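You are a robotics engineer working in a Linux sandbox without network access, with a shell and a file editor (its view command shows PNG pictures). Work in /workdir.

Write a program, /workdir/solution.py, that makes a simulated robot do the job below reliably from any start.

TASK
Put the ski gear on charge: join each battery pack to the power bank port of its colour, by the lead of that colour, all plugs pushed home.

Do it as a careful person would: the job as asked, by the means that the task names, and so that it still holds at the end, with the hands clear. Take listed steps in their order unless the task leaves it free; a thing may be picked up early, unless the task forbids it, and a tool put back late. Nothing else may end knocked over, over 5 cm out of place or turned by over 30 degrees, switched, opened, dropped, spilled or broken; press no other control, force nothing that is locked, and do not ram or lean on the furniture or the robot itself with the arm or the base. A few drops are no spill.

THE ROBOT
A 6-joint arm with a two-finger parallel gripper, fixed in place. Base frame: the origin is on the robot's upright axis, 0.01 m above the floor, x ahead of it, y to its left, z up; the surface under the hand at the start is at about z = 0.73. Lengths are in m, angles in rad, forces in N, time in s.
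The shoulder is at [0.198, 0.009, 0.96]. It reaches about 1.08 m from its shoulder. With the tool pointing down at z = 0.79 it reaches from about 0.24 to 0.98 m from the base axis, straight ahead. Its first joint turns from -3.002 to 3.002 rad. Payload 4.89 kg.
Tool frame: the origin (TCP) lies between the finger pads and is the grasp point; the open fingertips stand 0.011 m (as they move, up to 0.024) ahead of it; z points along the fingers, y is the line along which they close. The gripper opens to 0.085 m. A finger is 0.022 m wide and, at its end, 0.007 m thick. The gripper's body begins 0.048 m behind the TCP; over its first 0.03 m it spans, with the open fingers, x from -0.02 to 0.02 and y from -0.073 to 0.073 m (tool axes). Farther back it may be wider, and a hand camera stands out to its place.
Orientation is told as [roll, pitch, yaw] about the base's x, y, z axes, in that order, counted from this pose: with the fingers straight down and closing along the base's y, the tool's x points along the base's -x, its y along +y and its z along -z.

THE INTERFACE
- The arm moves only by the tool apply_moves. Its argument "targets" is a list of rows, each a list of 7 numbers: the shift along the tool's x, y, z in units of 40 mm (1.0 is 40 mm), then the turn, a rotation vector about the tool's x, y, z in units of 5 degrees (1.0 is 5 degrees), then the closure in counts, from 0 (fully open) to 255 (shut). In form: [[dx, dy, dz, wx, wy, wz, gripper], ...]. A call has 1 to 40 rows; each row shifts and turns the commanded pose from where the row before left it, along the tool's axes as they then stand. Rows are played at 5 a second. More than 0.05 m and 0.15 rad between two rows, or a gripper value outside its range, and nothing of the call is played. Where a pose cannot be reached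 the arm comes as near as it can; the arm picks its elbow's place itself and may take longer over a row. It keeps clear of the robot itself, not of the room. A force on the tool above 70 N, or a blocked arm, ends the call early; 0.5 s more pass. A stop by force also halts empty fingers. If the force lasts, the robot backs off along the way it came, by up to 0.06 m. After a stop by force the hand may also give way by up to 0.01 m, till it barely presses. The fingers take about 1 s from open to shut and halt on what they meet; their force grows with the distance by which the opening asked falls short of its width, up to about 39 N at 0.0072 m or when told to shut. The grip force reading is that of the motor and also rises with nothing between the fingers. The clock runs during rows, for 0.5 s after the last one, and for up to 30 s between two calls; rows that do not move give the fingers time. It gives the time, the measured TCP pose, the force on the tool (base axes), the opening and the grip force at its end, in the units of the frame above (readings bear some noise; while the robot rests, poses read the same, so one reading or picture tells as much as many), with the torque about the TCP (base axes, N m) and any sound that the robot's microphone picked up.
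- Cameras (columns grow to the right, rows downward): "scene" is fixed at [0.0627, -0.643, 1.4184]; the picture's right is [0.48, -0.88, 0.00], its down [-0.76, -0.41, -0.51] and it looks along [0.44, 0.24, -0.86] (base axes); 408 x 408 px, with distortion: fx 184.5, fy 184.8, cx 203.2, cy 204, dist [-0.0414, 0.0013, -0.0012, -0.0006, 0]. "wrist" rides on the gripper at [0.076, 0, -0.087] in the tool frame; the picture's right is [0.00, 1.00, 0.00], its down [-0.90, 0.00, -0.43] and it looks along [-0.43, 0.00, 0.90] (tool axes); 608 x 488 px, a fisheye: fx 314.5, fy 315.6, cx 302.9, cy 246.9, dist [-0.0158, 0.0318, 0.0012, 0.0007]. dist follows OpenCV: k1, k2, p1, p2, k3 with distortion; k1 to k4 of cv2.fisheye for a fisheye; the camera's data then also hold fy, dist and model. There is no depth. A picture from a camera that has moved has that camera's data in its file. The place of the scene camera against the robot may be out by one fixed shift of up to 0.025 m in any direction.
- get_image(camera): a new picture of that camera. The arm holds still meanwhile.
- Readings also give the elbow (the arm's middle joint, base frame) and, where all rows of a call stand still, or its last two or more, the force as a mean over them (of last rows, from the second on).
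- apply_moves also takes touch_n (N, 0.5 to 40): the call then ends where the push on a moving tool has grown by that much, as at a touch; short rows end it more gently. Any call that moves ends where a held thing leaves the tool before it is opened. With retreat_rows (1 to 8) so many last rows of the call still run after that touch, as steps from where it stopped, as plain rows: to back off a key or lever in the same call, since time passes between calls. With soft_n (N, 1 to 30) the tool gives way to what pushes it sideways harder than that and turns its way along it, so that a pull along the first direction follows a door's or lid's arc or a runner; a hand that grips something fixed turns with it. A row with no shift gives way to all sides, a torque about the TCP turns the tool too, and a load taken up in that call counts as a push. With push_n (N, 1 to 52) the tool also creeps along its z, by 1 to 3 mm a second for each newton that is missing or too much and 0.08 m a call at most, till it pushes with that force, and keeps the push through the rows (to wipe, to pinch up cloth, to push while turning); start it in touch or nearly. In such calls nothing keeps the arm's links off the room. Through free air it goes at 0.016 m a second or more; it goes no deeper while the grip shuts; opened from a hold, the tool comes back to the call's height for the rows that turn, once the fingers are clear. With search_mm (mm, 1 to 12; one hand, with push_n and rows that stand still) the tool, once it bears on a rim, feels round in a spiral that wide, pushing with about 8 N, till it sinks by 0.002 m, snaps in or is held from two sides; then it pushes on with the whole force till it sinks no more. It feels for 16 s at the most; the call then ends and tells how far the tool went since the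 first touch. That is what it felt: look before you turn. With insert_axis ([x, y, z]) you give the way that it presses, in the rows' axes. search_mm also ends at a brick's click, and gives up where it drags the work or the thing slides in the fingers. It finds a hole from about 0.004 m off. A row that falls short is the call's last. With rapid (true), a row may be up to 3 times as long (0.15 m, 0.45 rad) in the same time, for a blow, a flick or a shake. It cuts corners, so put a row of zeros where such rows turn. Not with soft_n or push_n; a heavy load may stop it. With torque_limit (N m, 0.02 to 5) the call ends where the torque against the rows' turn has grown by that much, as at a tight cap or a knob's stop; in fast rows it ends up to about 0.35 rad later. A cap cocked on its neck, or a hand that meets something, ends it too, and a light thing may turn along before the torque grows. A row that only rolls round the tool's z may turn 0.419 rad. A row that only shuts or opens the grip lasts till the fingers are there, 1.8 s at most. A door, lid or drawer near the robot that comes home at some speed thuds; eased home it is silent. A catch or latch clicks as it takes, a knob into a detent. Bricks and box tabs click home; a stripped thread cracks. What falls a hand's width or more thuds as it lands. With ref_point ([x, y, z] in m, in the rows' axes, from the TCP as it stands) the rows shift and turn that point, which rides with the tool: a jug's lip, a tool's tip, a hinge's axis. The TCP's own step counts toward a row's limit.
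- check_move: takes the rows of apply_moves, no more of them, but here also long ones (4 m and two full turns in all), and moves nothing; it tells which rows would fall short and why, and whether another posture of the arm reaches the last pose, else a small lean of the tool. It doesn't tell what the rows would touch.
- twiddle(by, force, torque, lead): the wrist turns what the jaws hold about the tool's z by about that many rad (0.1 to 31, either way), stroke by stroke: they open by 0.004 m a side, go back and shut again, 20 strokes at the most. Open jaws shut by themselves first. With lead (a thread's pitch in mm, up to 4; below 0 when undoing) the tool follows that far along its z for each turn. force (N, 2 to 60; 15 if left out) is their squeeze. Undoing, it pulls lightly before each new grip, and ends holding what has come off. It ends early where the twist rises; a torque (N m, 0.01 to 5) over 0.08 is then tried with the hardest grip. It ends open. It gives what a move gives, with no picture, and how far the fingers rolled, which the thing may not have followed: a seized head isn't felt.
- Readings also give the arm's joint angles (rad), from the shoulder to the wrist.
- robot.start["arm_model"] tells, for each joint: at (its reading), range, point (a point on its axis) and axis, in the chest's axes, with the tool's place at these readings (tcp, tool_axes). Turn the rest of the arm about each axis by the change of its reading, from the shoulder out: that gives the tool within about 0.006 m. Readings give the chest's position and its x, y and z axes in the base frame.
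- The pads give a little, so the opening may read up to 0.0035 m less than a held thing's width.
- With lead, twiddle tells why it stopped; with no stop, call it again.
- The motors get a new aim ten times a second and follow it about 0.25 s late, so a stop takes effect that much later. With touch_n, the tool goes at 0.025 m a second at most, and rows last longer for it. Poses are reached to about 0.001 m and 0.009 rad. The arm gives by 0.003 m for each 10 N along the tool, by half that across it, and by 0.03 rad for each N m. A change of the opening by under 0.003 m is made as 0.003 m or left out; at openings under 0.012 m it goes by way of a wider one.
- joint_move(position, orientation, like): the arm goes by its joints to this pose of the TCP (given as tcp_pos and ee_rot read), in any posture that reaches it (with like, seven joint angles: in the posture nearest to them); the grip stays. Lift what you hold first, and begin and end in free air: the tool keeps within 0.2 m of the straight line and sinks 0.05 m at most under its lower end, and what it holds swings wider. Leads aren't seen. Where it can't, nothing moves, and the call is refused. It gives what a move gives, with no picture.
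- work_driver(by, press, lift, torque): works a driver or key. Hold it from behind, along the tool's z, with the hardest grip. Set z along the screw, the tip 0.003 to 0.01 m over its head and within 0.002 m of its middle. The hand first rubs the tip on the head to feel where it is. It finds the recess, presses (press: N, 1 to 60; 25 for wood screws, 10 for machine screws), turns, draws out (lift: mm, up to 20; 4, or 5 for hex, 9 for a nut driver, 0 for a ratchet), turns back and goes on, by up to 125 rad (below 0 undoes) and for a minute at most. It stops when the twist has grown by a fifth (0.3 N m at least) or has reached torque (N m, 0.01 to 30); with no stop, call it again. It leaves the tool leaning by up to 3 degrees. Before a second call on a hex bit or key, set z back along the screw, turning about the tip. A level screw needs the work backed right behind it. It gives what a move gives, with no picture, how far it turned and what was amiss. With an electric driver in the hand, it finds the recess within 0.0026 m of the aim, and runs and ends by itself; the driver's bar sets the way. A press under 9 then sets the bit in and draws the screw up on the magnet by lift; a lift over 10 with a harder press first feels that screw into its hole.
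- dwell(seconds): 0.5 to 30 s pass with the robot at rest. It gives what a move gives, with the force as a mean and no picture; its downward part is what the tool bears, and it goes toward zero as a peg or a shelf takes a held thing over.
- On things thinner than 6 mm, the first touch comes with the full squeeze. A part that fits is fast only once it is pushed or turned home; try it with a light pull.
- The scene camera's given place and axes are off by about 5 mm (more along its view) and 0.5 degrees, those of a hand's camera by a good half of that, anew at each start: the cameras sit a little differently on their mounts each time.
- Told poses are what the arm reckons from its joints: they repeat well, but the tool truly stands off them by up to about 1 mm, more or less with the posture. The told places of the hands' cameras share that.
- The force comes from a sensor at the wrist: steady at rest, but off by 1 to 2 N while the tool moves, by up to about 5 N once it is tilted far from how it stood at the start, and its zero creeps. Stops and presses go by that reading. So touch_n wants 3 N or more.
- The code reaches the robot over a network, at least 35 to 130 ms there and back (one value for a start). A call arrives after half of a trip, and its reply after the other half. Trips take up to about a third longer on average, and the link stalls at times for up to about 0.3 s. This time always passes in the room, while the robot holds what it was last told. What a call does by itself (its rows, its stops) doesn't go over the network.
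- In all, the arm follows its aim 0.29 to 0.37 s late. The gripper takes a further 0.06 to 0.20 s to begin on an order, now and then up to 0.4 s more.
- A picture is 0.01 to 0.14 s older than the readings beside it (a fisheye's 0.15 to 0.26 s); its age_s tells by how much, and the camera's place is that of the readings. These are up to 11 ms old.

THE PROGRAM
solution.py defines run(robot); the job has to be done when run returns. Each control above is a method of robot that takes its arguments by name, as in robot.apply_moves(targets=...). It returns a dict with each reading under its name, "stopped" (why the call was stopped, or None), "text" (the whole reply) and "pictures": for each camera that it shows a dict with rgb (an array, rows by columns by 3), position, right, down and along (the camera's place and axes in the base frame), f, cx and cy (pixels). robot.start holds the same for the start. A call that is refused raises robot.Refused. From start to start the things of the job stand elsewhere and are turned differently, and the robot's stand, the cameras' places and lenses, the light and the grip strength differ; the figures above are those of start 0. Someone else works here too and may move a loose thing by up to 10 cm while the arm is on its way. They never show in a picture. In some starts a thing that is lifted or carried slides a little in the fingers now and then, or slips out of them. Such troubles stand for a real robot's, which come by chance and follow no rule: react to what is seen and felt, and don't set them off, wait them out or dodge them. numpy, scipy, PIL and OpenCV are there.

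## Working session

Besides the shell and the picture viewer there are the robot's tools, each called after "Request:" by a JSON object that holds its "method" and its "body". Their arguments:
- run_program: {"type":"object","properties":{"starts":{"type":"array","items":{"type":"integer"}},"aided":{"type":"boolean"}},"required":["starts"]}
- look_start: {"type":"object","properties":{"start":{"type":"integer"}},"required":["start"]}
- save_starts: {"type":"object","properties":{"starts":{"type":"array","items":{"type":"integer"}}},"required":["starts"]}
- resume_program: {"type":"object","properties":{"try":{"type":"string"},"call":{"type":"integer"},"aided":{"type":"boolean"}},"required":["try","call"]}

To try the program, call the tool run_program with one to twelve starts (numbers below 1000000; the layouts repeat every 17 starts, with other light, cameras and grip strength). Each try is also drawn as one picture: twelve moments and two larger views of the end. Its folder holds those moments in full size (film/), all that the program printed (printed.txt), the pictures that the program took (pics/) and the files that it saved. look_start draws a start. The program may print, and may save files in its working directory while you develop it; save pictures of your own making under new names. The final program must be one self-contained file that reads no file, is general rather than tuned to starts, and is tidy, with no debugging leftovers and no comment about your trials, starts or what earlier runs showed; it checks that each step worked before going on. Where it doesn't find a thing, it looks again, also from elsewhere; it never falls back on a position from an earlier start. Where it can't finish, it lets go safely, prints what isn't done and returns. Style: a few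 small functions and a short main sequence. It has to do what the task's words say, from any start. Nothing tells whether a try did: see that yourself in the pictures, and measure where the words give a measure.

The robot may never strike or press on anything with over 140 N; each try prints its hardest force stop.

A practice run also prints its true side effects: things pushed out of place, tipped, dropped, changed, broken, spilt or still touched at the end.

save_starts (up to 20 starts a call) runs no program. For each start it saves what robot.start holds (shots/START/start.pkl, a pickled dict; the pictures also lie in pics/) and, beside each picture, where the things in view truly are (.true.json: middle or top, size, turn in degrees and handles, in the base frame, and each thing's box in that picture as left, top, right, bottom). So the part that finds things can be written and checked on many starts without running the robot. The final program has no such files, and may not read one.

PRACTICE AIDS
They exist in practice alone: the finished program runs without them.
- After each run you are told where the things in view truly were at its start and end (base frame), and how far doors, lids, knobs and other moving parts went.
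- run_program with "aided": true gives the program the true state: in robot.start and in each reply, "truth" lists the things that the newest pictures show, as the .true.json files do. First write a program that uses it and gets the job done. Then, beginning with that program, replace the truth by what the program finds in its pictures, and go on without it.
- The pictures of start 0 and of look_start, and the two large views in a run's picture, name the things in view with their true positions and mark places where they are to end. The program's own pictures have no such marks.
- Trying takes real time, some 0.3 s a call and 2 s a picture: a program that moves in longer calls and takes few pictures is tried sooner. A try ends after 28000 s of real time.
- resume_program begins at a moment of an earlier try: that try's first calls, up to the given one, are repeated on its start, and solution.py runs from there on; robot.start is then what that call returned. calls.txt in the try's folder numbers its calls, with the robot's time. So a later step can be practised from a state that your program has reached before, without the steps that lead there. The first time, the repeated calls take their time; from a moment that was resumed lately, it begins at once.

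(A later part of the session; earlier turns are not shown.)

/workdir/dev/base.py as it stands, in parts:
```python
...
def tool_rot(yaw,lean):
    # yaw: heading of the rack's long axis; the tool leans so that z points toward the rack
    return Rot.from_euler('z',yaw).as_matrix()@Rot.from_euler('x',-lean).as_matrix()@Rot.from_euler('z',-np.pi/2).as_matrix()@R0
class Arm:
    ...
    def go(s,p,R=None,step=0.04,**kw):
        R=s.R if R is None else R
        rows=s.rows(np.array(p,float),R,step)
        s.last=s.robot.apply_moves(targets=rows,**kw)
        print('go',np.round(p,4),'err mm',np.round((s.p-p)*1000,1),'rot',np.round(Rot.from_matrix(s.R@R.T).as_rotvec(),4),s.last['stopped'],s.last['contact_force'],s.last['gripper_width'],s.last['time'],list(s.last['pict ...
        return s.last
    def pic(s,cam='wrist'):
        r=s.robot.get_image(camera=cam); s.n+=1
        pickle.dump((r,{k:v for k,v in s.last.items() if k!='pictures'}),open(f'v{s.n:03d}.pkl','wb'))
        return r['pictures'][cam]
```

View /workdir/dev/a.png

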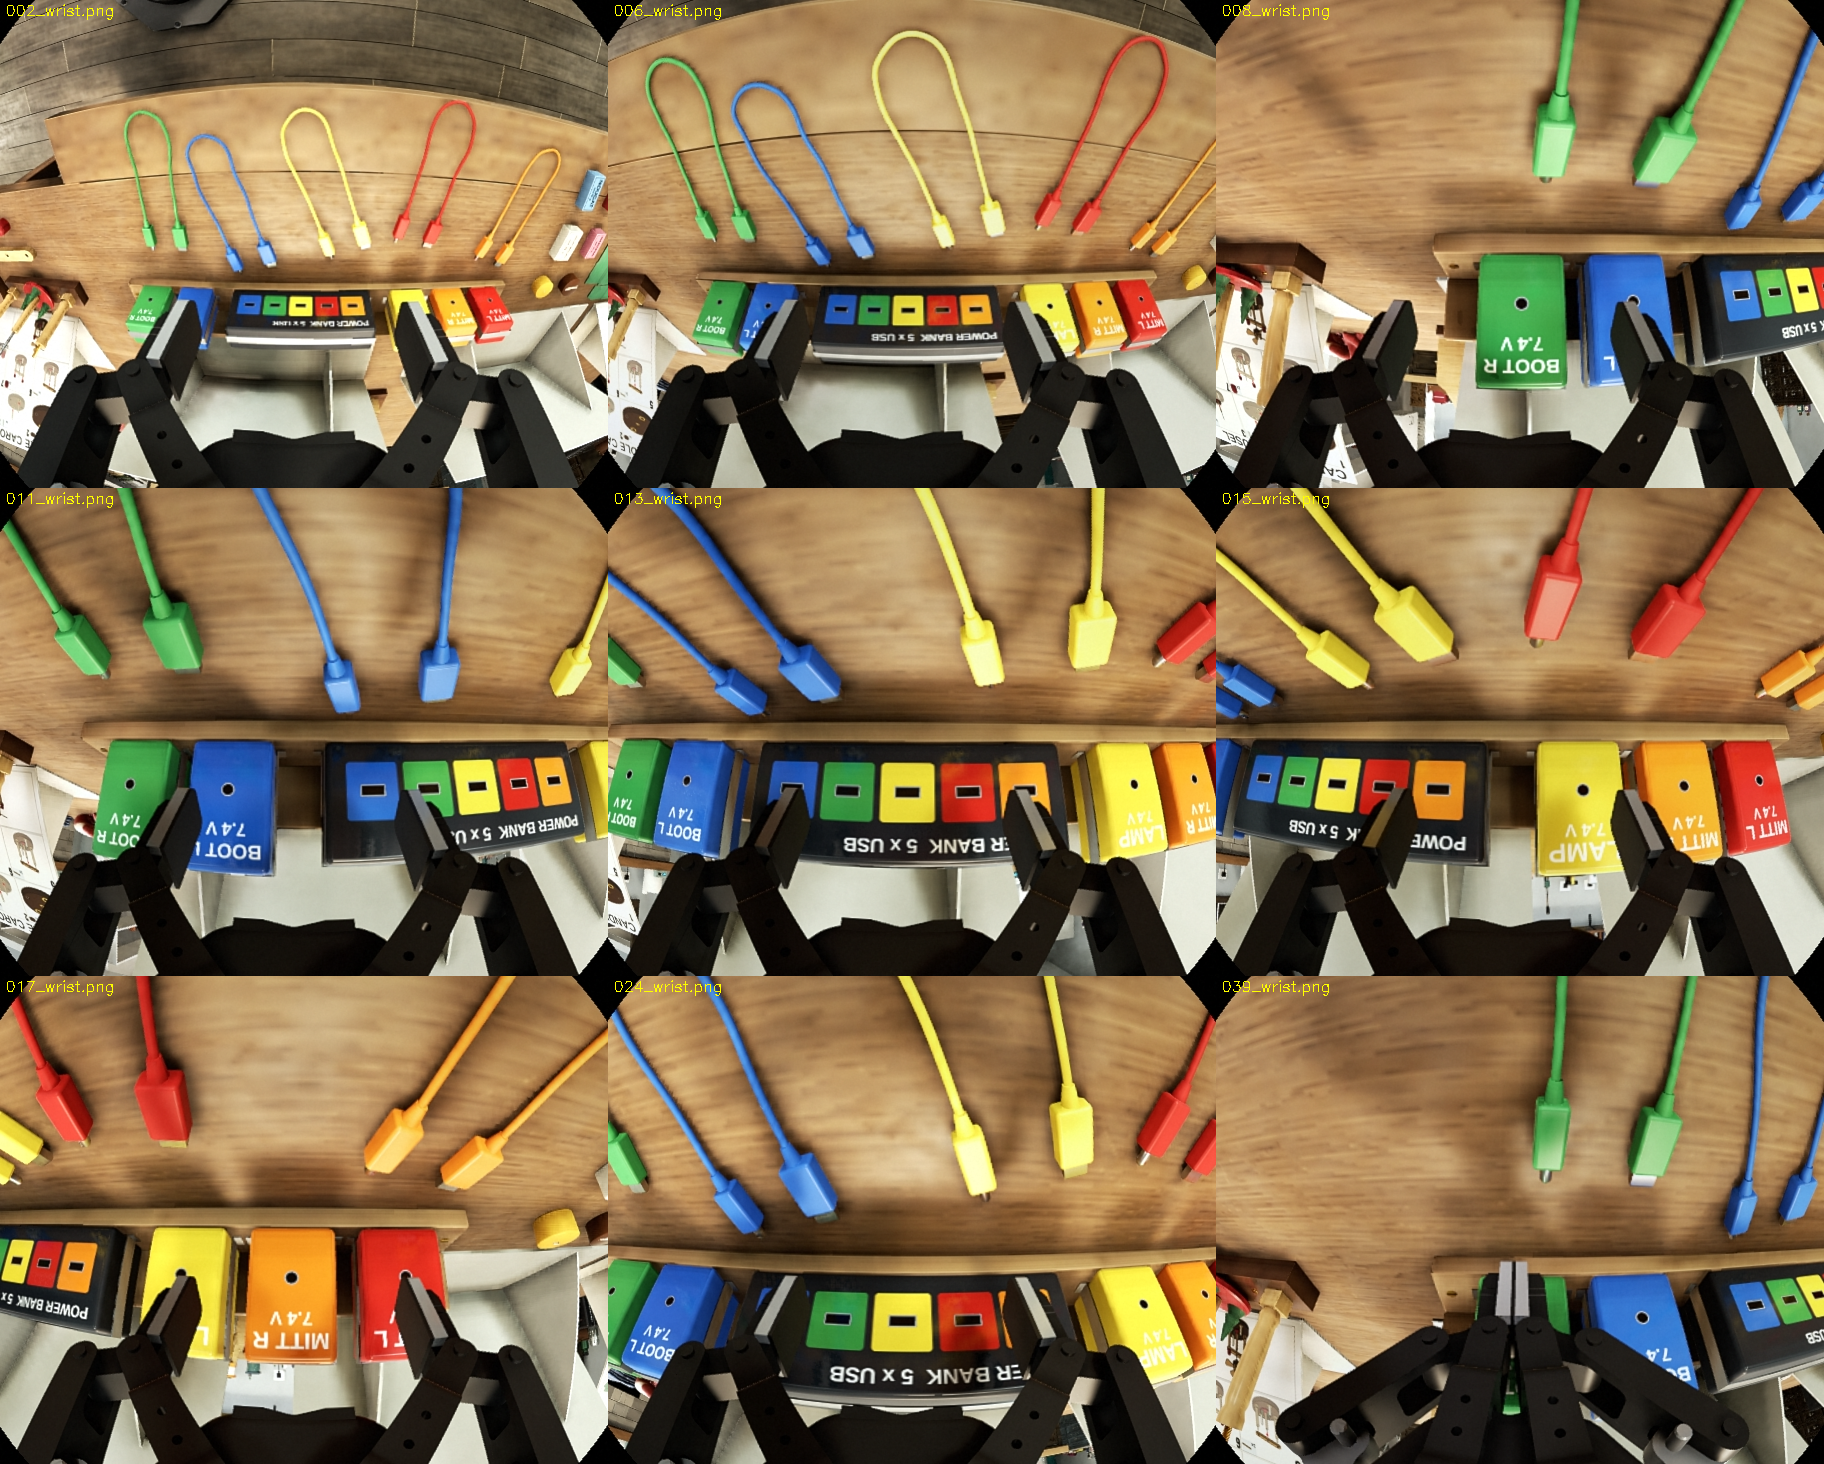

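```bash
cd /workdir; python3 -c "
import cv2,numpy as np
a=cv2.imread('runs/003_start4/pics/024_wrist.png')[280:430,190:410]
b=cv2.imread('runs/003_start4/pics/008_wrist.png')[240:390,220:440]
c=cv2.imread('runs/003_start4/pics/039_wrist.png')[80:230,290:510]
d=cv2.imread('runs/003_start4/pics/024_wrist.png')[90:240,320:540]
im=np.vstack([np.hstack([a,b]),np.hstack([c,d])])
cv2.imwrite('dev/a.png',cv2.resize(im,None,fx=3.5,fy=3.5,interpolation=cv2.INTER_CUBIC))
"; cat runs/003_start4/calls.txt | head -12
```

```text
1 4.0 s apply_moves
2 4.0 s get_image
3 4.1 s get_image
4 4.2 s get_image
5 5.6 s apply_moves
6 5.7 s get_image
7 7.8 s apply_moves
8 7.9 s get_image
9 9.3 s apply_moves
10 9.4 s get_image
11 10.8 s apply_moves
12 10.8 s get_image
```

View /workdir/dev/a.png

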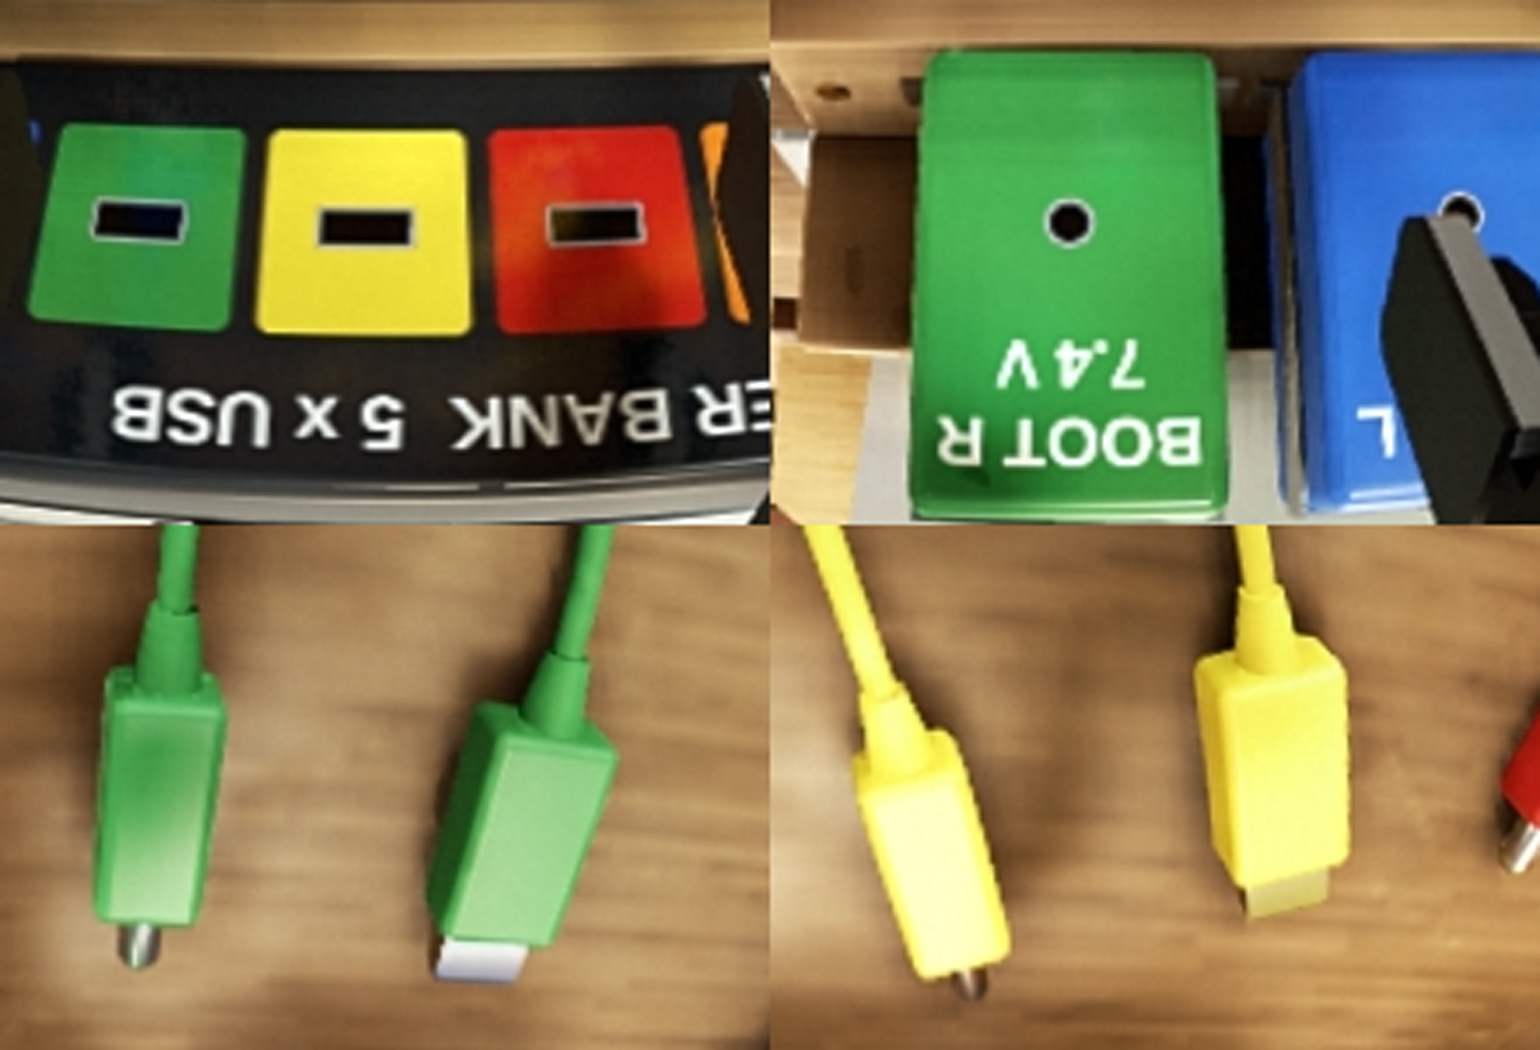

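View /workdir/runs/003_start4/film.png

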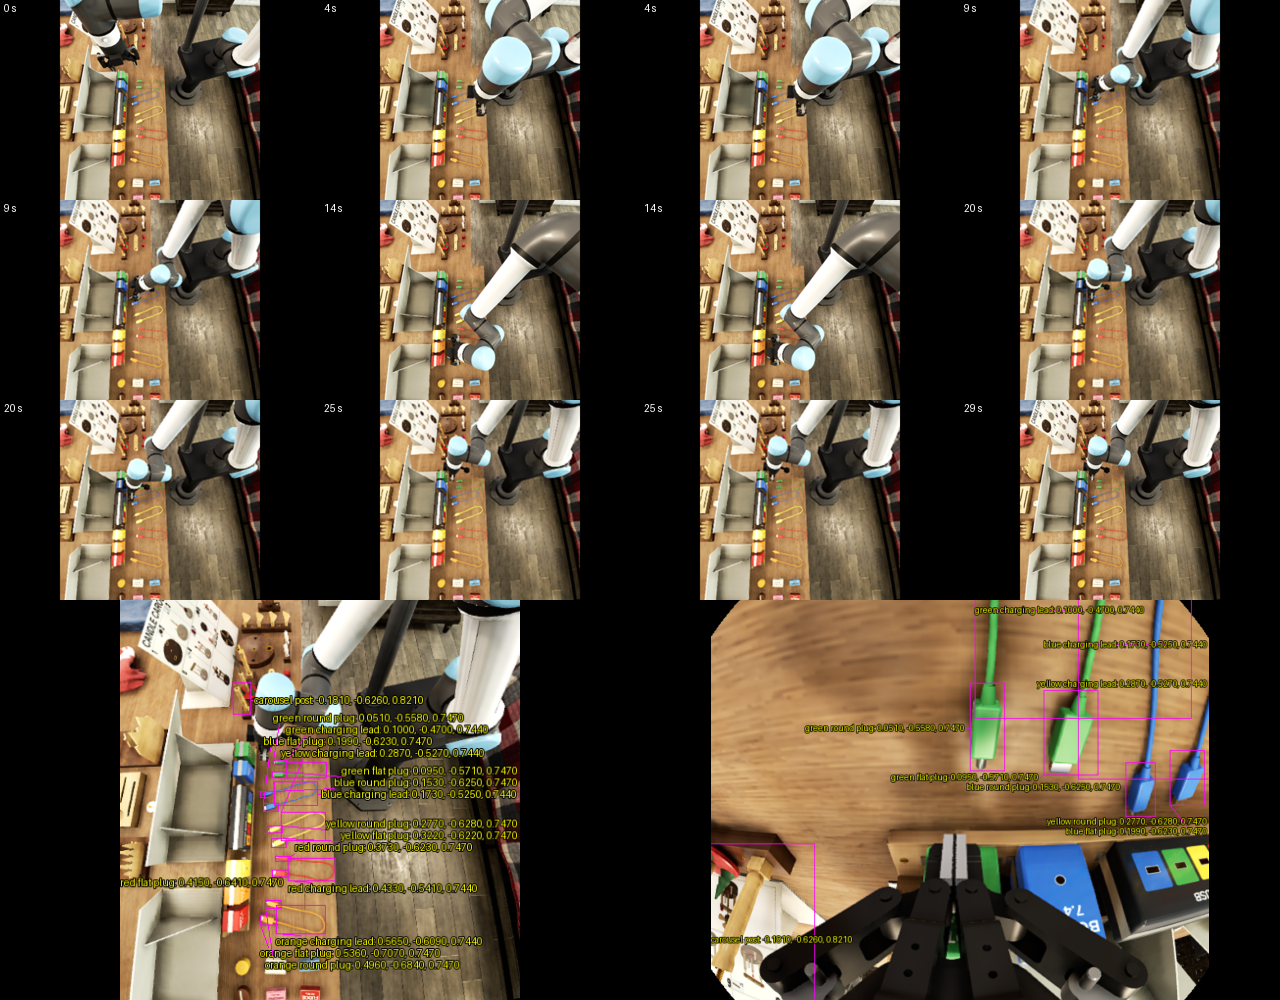

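```bash
cd /workdir; cat > dev/cam.py <<'E'
import numpy as np, cv2, pickle, glob, json
from scipy.spatial.transform import Rotation as Rot
from scipy.optimize import least_squares
from scipy import ndimage as ndi
R0=np.diag([-1.,1,-1])
def rot_of(r): return Rot.from_euler('xyz',r['ee_rot']).as_matrix()@R0
def pose(pic,m=np.zeros(6)):
    A=np.array([pic['right'],pic['down'],pic['along']]).T
    return pic['position']+A@m[:3], A@Rot.from_rotvec(m[3:6]).as_matrix()
def project(pic,P,m=np.zeros(6)):
    c,A=pose(pic,m); q=(np.atleast_2d(P)-c)@A
    r=np.hypot(q[:,0],q[:,1])+1e-12; t=np.arctan2(r,q[:,2]); k=pic['dist']
    d=t*(1+k[0]*t**2+k[1]*t**4+k[2]*t**6+k[3]*t**8)/r
    s=1+(m[6] if len(m)>6 else 0)
    o=m[7:9] if len(m)>7 else 0
    return np.c_[pic['cx']+pic['f']*s*d*q[:,0],pic['cy']+pic['fy']*s*d*q[:,1]]+o
def rays(pic,uv,m=np.zeros(6)):
    c,A=pose(pic,m); uv=np.atleast_2d(uv)
    x=(uv[:,0]-pic['cx'])/pic['f']; y=(uv[:,1]-pic['cy'])/pic['fy']; d=np.hypot(x,y)+1e-12; k=pic['dist']
    tt=np.linspace(0,1.5,3000); t=np.interp(d,tt*(1+k[0]*tt**2+k[1]*tt**4+k[2]*tt**6+k[3]*tt**8),tt)
    return c,np.c_[np.sin(t)*x/d,np.sin(t)*y/d,np.cos(t)]@A.T
def tri(L):
    M=sum(np.eye(3)-np.outer(d,d) for c,d in L); return np.linalg.solve(M,sum((np.eye(3)-np.outer(d,d))@c for c,d in L))
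E
cat > dev/ba0.py <<'E'
import sys; sys.path.insert(0,'dev')
from cam import *
np.set_printoptions(precision=4,suppress=True,linewidth=150)
V=[pickle.load(open(f,'rb')) for f in sorted(glob.glob('runs/003_start4/v*.pkl'))]
V=[(r['pictures']['wrist'],l,r) for r,l in V if 'wrist' in r['pictures']]
obs=[]
for i,(p,l,r) in enumerate(V):
    R=rot_of(l); c,A=pose(p); print(i,R.T@(c-l['tcp_pos']),Rot.from_matrix(R.T@A).as_rotvec())
    hsv=cv2.cvtColor(p['rgb'],cv2.COLOR_RGB2HSV)
    dark=hsv[...,2]<90
    n,lab,st,ce=cv2.connectedComponentsWithStats(dark.astype(np.uint8))
    for j in range(1,n):
        if 8<st[j,4]<500:
            m=lab==j; ring=ndi.binary_dilation(m,iterations=6)&~ndi.binary_dilation(m,iterations=4)
            if np.percentile(hsv[ring][:,1],10)>110 and np.percentile(hsv[ring][:,2],5)>100 and hsv[m][:,2].min()<40:
                h=np.median((hsv[ring][:,0].astype(int)+20)%180)-20
                col='red' if h<8 else 'orange' if h<22 else 'yellow' if h<40 else 'green' if h<85 else 'blue'
                kind='flat' if st[j,2]>1.5*st[j,3] else 'round'
                obs.append((i,col+kind,ce[j],st[j,4]))
keys=sorted({o[1] for o in obs})
def solve(obs,nm):
    P0=[tri([(lambda c,d:(c,d[0]))(*rays(V[o[0]][0],o[2])) for o in obs if o[1]==k]) for k in keys]
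    def res(x):
        P=x[nm:].reshape(-1,3)
        return np.concatenate([project(V[o[0]][0],P[keys.index(o[1])],x[:nm])[0]-o[2] for o in obs])
    s=least_squares(res,np.r_[np.zeros(nm),np.ravel(P0)],loss='cauchy',f_scale=1,x_scale='jac')
    return s
for nm in (6,9):
    s=solve(obs,nm); e=np.linalg.norm(s.fun.reshape(-1,2),axis=1)
    obs=[o for o,x in zip(obs,e) if x<1.5]; s=solve(obs,nm)
    print(len(obs),s.x[:nm],np.std(s.fun)); print(np.sqrt(np.diag(np.linalg.inv(s.jac.T@s.jac)))[:nm+3]*np.std(s.fun))
    P=s.x[nm:].reshape(-1,3); o=P[keys.index('yellowflat')]; d=P[keys.index('redround')]-P[keys.index('greenround')]; yaw=np.arctan2(d[1],d[0]); print(o,np.degrees(yaw))
    Z=Rot.from_euler('z',yaw).as_matrix()
    for k,q in zip(keys,P): print(k,(q-o)@Z*1000)
print([t['name'] for t in V[4][2]['truth']])
E
python3 dev/ba0.py
```

```text
0 [ 0.0766  0.0005 -0.0869] [-0.3479 -0.3495  1.5438]
1 [ 0.0767  0.0005 -0.0865] [-0.3487 -0.3524  1.5435]
2 [ 0.0764 -0.0002 -0.0866] [-0.3481 -0.3517  1.5436]
3 [ 0.0764 -0.0002 -0.0869] [-0.348  -0.3499  1.5439]
4 [ 0.0766  0.0002 -0.0865] [-0.3493 -0.3501  1.5441]
5 [ 0.0762 -0.0001 -0.087 ] [-0.3473 -0.3499  1.5436]
6 [ 0.0765  0.0002 -0.0868] [-0.3486 -0.3492  1.5432]
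7 [ 0.0763  0.     -0.0866] [-0.3483 -0.3488  1.5443]
8 [ 0.0766  0.0002 -0.0866] [-0.3472 -0.3504  1.5423]
9 [ 0.0764  0.0002 -0.087 ] [-0.3467 -0.3505  1.5447]
10 [ 0.0765  0.     -0.0865] [-0.3482 -0.35    1.5432]
11 [ 0.0763 -0.0002 -0.0865] [-0.3492 -0.3501  1.5445]
12 [ 0.0764  0.     -0.0865] [-0.3491 -0.35    1.5435]
13 [ 0.0764  0.     -0.0865] [-0.3491 -0.3501  1.5435]
14 [ 0.0764  0.     -0.0865] [-0.3491 -0.35    1.5435]Traceback (most recent call last):
    m, n = a.shape[-2:]
    ^^^^
ValueError: not enough values to unpack (expected 2, got 0)

During handling of the above exception, another exception occurred:

Traceback (most recent call last):
  File "/workdir/dev/ba0.py", line 30, in <module>
    obs=[o for o,x in zip(obs,e) if x<1.5]; s=solve(obs,nm)
                                              ~~~~~^^^^^^^^
  File "/workdir/dev/ba0.py", line 22, in solve
    P0=[tri([(lambda c,d:(c,d[0]))(*rays(V[o[0]][0],o[2])) for o in obs if o[1]==k]) for k in keys]
        ~~~^^^^^^^^^^^^^^^^^^^^^^^^^^^^^^^^^^^^^^^^^^^^^^^^^^^^^^^^^^^^^^^^^^^^^^^^^
  File "/workdir/dev/cam.py", line 23, in tri
    M=sum(np.eye(3)-np.outer(d,d) for c,d in L); return np.linalg.solve(M,sum((np.eye(3)-np.outer(d,d))@c for c,d in L))
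                                                        ~~~~~~~~~~~~~~~^^^^^^^^^^^^^^^^^^^^^^^^^^^^^^^^^^^^^^^^^^^^^^^^^
numpy.linalg.LinAlgError: 0-dimensional array given. Array must be at least two-dimensional
```

```bash
cd /workdir; python3 - <<'E'
s=open('dev/ba0.py').read()
s=s.replace("obs.append((i,col+kind,ce[j],st[j,4]))","(obs.append((i,col+kind,ce[j],st[j,4])) if ce[j][1]>275 and 1<i<12 else 0)")
s=s.replace("keys=sorted","for o in obs: print(o)\nkeys=sorted").replace("; print(i,R.T@(c-l['tcp_pos']),Rot.from_matrix(R.T@A).as_rotvec())","")
open('dev/ba0.py','w').write(s)
E
python3 dev/ba0.py 2>&1 | tail -90
```

```text
(2, 'yellowround', array([586.7455, 288.8364]), np.int32(55))
(2, 'greenround', array([558.52  , 291.4533]), np.int32(75))
(2, 'blueflat', array([524.8878, 294.3061]), np.int32(98))
(2, 'greenround', array([305.0337, 303.2135]), np.int32(89))
(3, 'orangeflat', array([553.3038, 291.9494]), np.int32(79))
(3, 'redflat', array([518.5714, 294.8469]), np.int32(98))
(3, 'greenround', array([129.4035, 295.7018]), np.int32(57))
(3, 'yellowflat', array([477.1212, 297.9318]), np.int32(132))
(3, 'blueround', array([227.5185, 300.8148]), np.int32(81))
(3, 'blueflat', array([372.4467, 301.9797]), np.int32(197))
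(4, 'greenround', array([ 20.9231, 286.1154]), np.int32(26))
(4, 'blueround', array([ 78.3784, 292.2973]), np.int32(37))
(4, 'orangeround', array([585.913 , 290.5217]), np.int32(23))
(4, 'yellowround', array([525.725, 295.725]), np.int32(40))
(4, 'greenflat', array([238.79, 302.39]), np.int32(200))
(4, 'redflat', array([359.6359, 303.4256]), np.int32(195))
(4, 'yellowflat', array([299., 304.]), np.int32(207))
(5, 'blueround', array([ 47.4815, 289.3086]), np.int32(81))
(5, 'greenflat', array([ 81.0098, 292.3333]), np.int32(102))
(5, 'redround', array([542.9655, 291.7931]), np.int32(29))
(5, 'yellowflat', array([120.6992, 295.4959]), np.int32(123))
(5, 'orangeround', array([467.6296, 297.5185]), np.int32(54))
(5, 'orangeflat', array([221.5, 301. ]), np.int32(194))
(5, 'yellowround', array([366.4471, 301.6353]), np.int32(85))
(6, 'yellowround', array([ 16.3833, 284.0333]), np.int32(60))
(6, 'redflat', array([ 43.68, 286.88]), np.int32(75))
(6, 'orangeflat', array([ 75.8478, 290.1087]), np.int32(92))
(6, 'orangeround', array([291.1412, 301.2824]), np.int32(85))
(7, 'yellowround', array([  2.0667, 315.2333]), np.int32(30))
(7, 'redflat', array([ 27., 320.]), np.int32(69))
(7, 'orangeflat', array([ 59.7753, 325.427 ]), np.int32(89))
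(7, 'orangeround', array([285.5851, 344.5638]), np.int32(94))
(8, 'blueflat', array([ 32.5128, 319.0897]), np.int32(78))
(8, 'greenflat', array([ 66.9126, 324.534 ]), np.int32(103))
(8, 'redround', array([556.6333, 322.6   ]), np.int32(30))
(8, 'yellowflat', array([108.1606, 330.3723]), np.int32(137))
(8, 'orangeround', array([479.5686, 333.3529]), np.int32(51))
(8, 'yellowround', array([372.413 , 341.5978]), np.int32(92))
(9, 'greenround', array([  3.3333, 314.4583]), np.int32(24))
(9, 'yellowround', array([596.65, 317.75]), np.int32(20))
(9, 'blueround', array([ 61.4359, 324.8462]), np.int32(39))
(9, 'yellowround', array([535.1951, 327.6585]), np.int32(41))
(9, 'greenflat', array([229.0893, 342.5804]), np.int32(224))
(9, 'yellowflat', array([293.7807, 344.8947]), np.int32(228))
(9, 'redflat', array([359.4245, 343.9575]), np.int32(212))
(10, 'orangeflat', array([563.5946, 322.8649]), np.int32(74))
(10, 'redflat', array([528.0316, 328.2842]), np.int32(95))
(10, 'greenround', array([116.5   , 332.3571]), np.int32(56))
(10, 'yellowflat', array([485.1508, 333.9524]), np.int32(126))
(10, 'blueround', array([219.275, 341.825]), np.int32(80))
(10, 'blueflat', array([374.319 , 342.9667]), np.int32(210))
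(11, 'yellowflat', array([600.0862, 318.069 ]), np.int32(58))
(11, 'greenflat', array([571.6486, 323.1486]), np.int32(74))
(11, 'blueflat', array([537.1863, 328.4412]), np.int32(102))
(11, 'greenround', array([304.2143, 345.4388]), np.int32(98))
Traceback (most recent call last):
ValueError: not enough values to unpack (expected 2, got 0)

During handling of the above exception, another exception occurred:

Traceback (most recent call last):
  File "/workdir/dev/ba0.py", line 31, in <module>
    obs=[o for o,x in zip(obs,e) if x<1.5]; s=solve(obs,nm)
                                              ~~~~~^^^^^^^^
  File "/workdir/dev/ba0.py", line 23, in solve
    P0=[tri([(lambda c,d:(c,d[0]))(*rays(V[o[0]][0],o[2])) for o in obs if o[1]==k]) for k in keys]
        ~~~^^^^^^^^^^^^^^^^^^^^^^^^^^^^^^^^^^^^^^^^^^^^^^^^^^^^^^^^^^^^^^^^^^^^^^^^^
  File "/workdir/dev/cam.py", line 23, in tri
    M=sum(np.eye(3)-np.outer(d,d) for c,d in L); return np.linalg.solve(M,sum((np.eye(3)-np.outer(d,d))@c for c,d in L))
                                                        ~~~~~~~~~~~~~~~^^^^^^^^^^^^^^^^^^^^^^^^^^^^^^^^^^^^^^^^^^^^^^^^^
numpy.linalg.LinAlgError: 0-dimensional array given. Array must be at least two-dimensional
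```

```bash
cd /workdir; python3 - <<'E'
s=open('dev/ba0.py').read()
s=s.replace("for o in obs: print(o)\n","obs=[o for o in obs if (o[0],int(o[2][0])) not in ((2,586),(2,558),(5,47),(6,16),(7,2),(9,596),(9,3))]\n")
open('dev/ba0.py','w').write(s)
E
python3 dev/ba0.py 2>&1 | tail -40
```

```text
38 [ 0.0296 -0.0102 -0.0076 -0.0776 -0.004  -0.0048] 0.44539944357311784
[0.0286 0.0117 0.0005 0.1047 0.0012 0.0007 0.0277 0.0072 0.0074]
[ 0.2537 -0.6956  0.7922] -13.486010927200526
blueflat [-68.1543   0.9748   0.2258]
blueround [-148.7024    1.2424   -0.0225]
greenflat [-34.2163   0.5115   0.1889]
greenround [-214.7266    1.5758    0.1256]
orangeflat [68.2841 -0.4149 -0.2878]
orangeround [216.0413   0.1374   0.088 ]
redflat [34.1735 -0.1787 -0.2961]
redround [278.5501   1.5758   0.2085]
yellowflat [0. 0. 0.]
yellowround [151.3514  -1.5748  -0.4853]
37 [ 0.0468 -0.0135 -0.0083 -0.1042  0.0084 -0.0063  0.0019  4.2789 -2.1541] 0.36077479166207177
[0.0237 0.0102 0.0012 0.0903 0.018  0.0023 0.0042 6.3076 0.9663 0.023  0.0059 0.0065]
[ 0.2703 -0.6994  0.7953] -13.536278936775334
blueflat [-68.0553   0.8234   0.1732]
blueround [-148.7068    1.1918   -0.0965]
greenflat [-34.2299   0.4533   0.1837]
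greenround [-214.6857    1.4434    0.0595]
orangeflat [68.0762 -0.7418 -0.3433]
orangeround [216.0747   0.4641   0.0297]
redflat [34.2396 -0.2932 -0.2474]
redround [279.0597   1.4434   0.078 ]
yellowflat [0. 0. 0.]
yellowround [151.5454  -1.7544  -0.6214]
['red charging lead', 'red flat plug', 'red round plug', 'orange charging lead', 'orange flat plug', 'orange round plug', 'yellow charging lead', 'yellow flat plug', 'yellow round plug', 'blue charging lead', 'blue flat plug', 'blue round plug', 'green charging lead', 'green flat plug', 'green round plug', 'forest scene leaflet']
```

```bash
cd /workdir; cat dev/base.py > solution.py; cat >> solution.py <<'E'
def run(robot):
    a=Arm(robot)
    c=np.array([0.06,0,0]); b0=np.arctan2(a.p[1],a.p[0]-0.06)
    a.go([*a.p[:2],1.13])
    for db in (0,0.6,-0.6):
        b=b0+db
        if b<-2.2: continue
        p=c+[0.45*np.cos(b),0.45*np.sin(b),1.13]; R=tool_rot(b+np.pi/2,0.42)
        a.go(p,R)
        for k in range(2):
            a.last=robot.apply_moves(targets=[[0]*7]); print('  still',np.round((a.p-p)*1000,1),np.round(Rot.from_matrix(a.R@R.T).as_rotvec(),4))
        if db==0:
            a.go(p,R);a.go(p,R)
            print(robot.check_move(targets=[[-1,0,0,0,0,0,0],[-20,0,8,0,0,0,0]]))
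            print(robot.check_move(targets=[[-1,0,0,0,0,0,0]]))
        a.pic()
E
```

```text
(no output)
```

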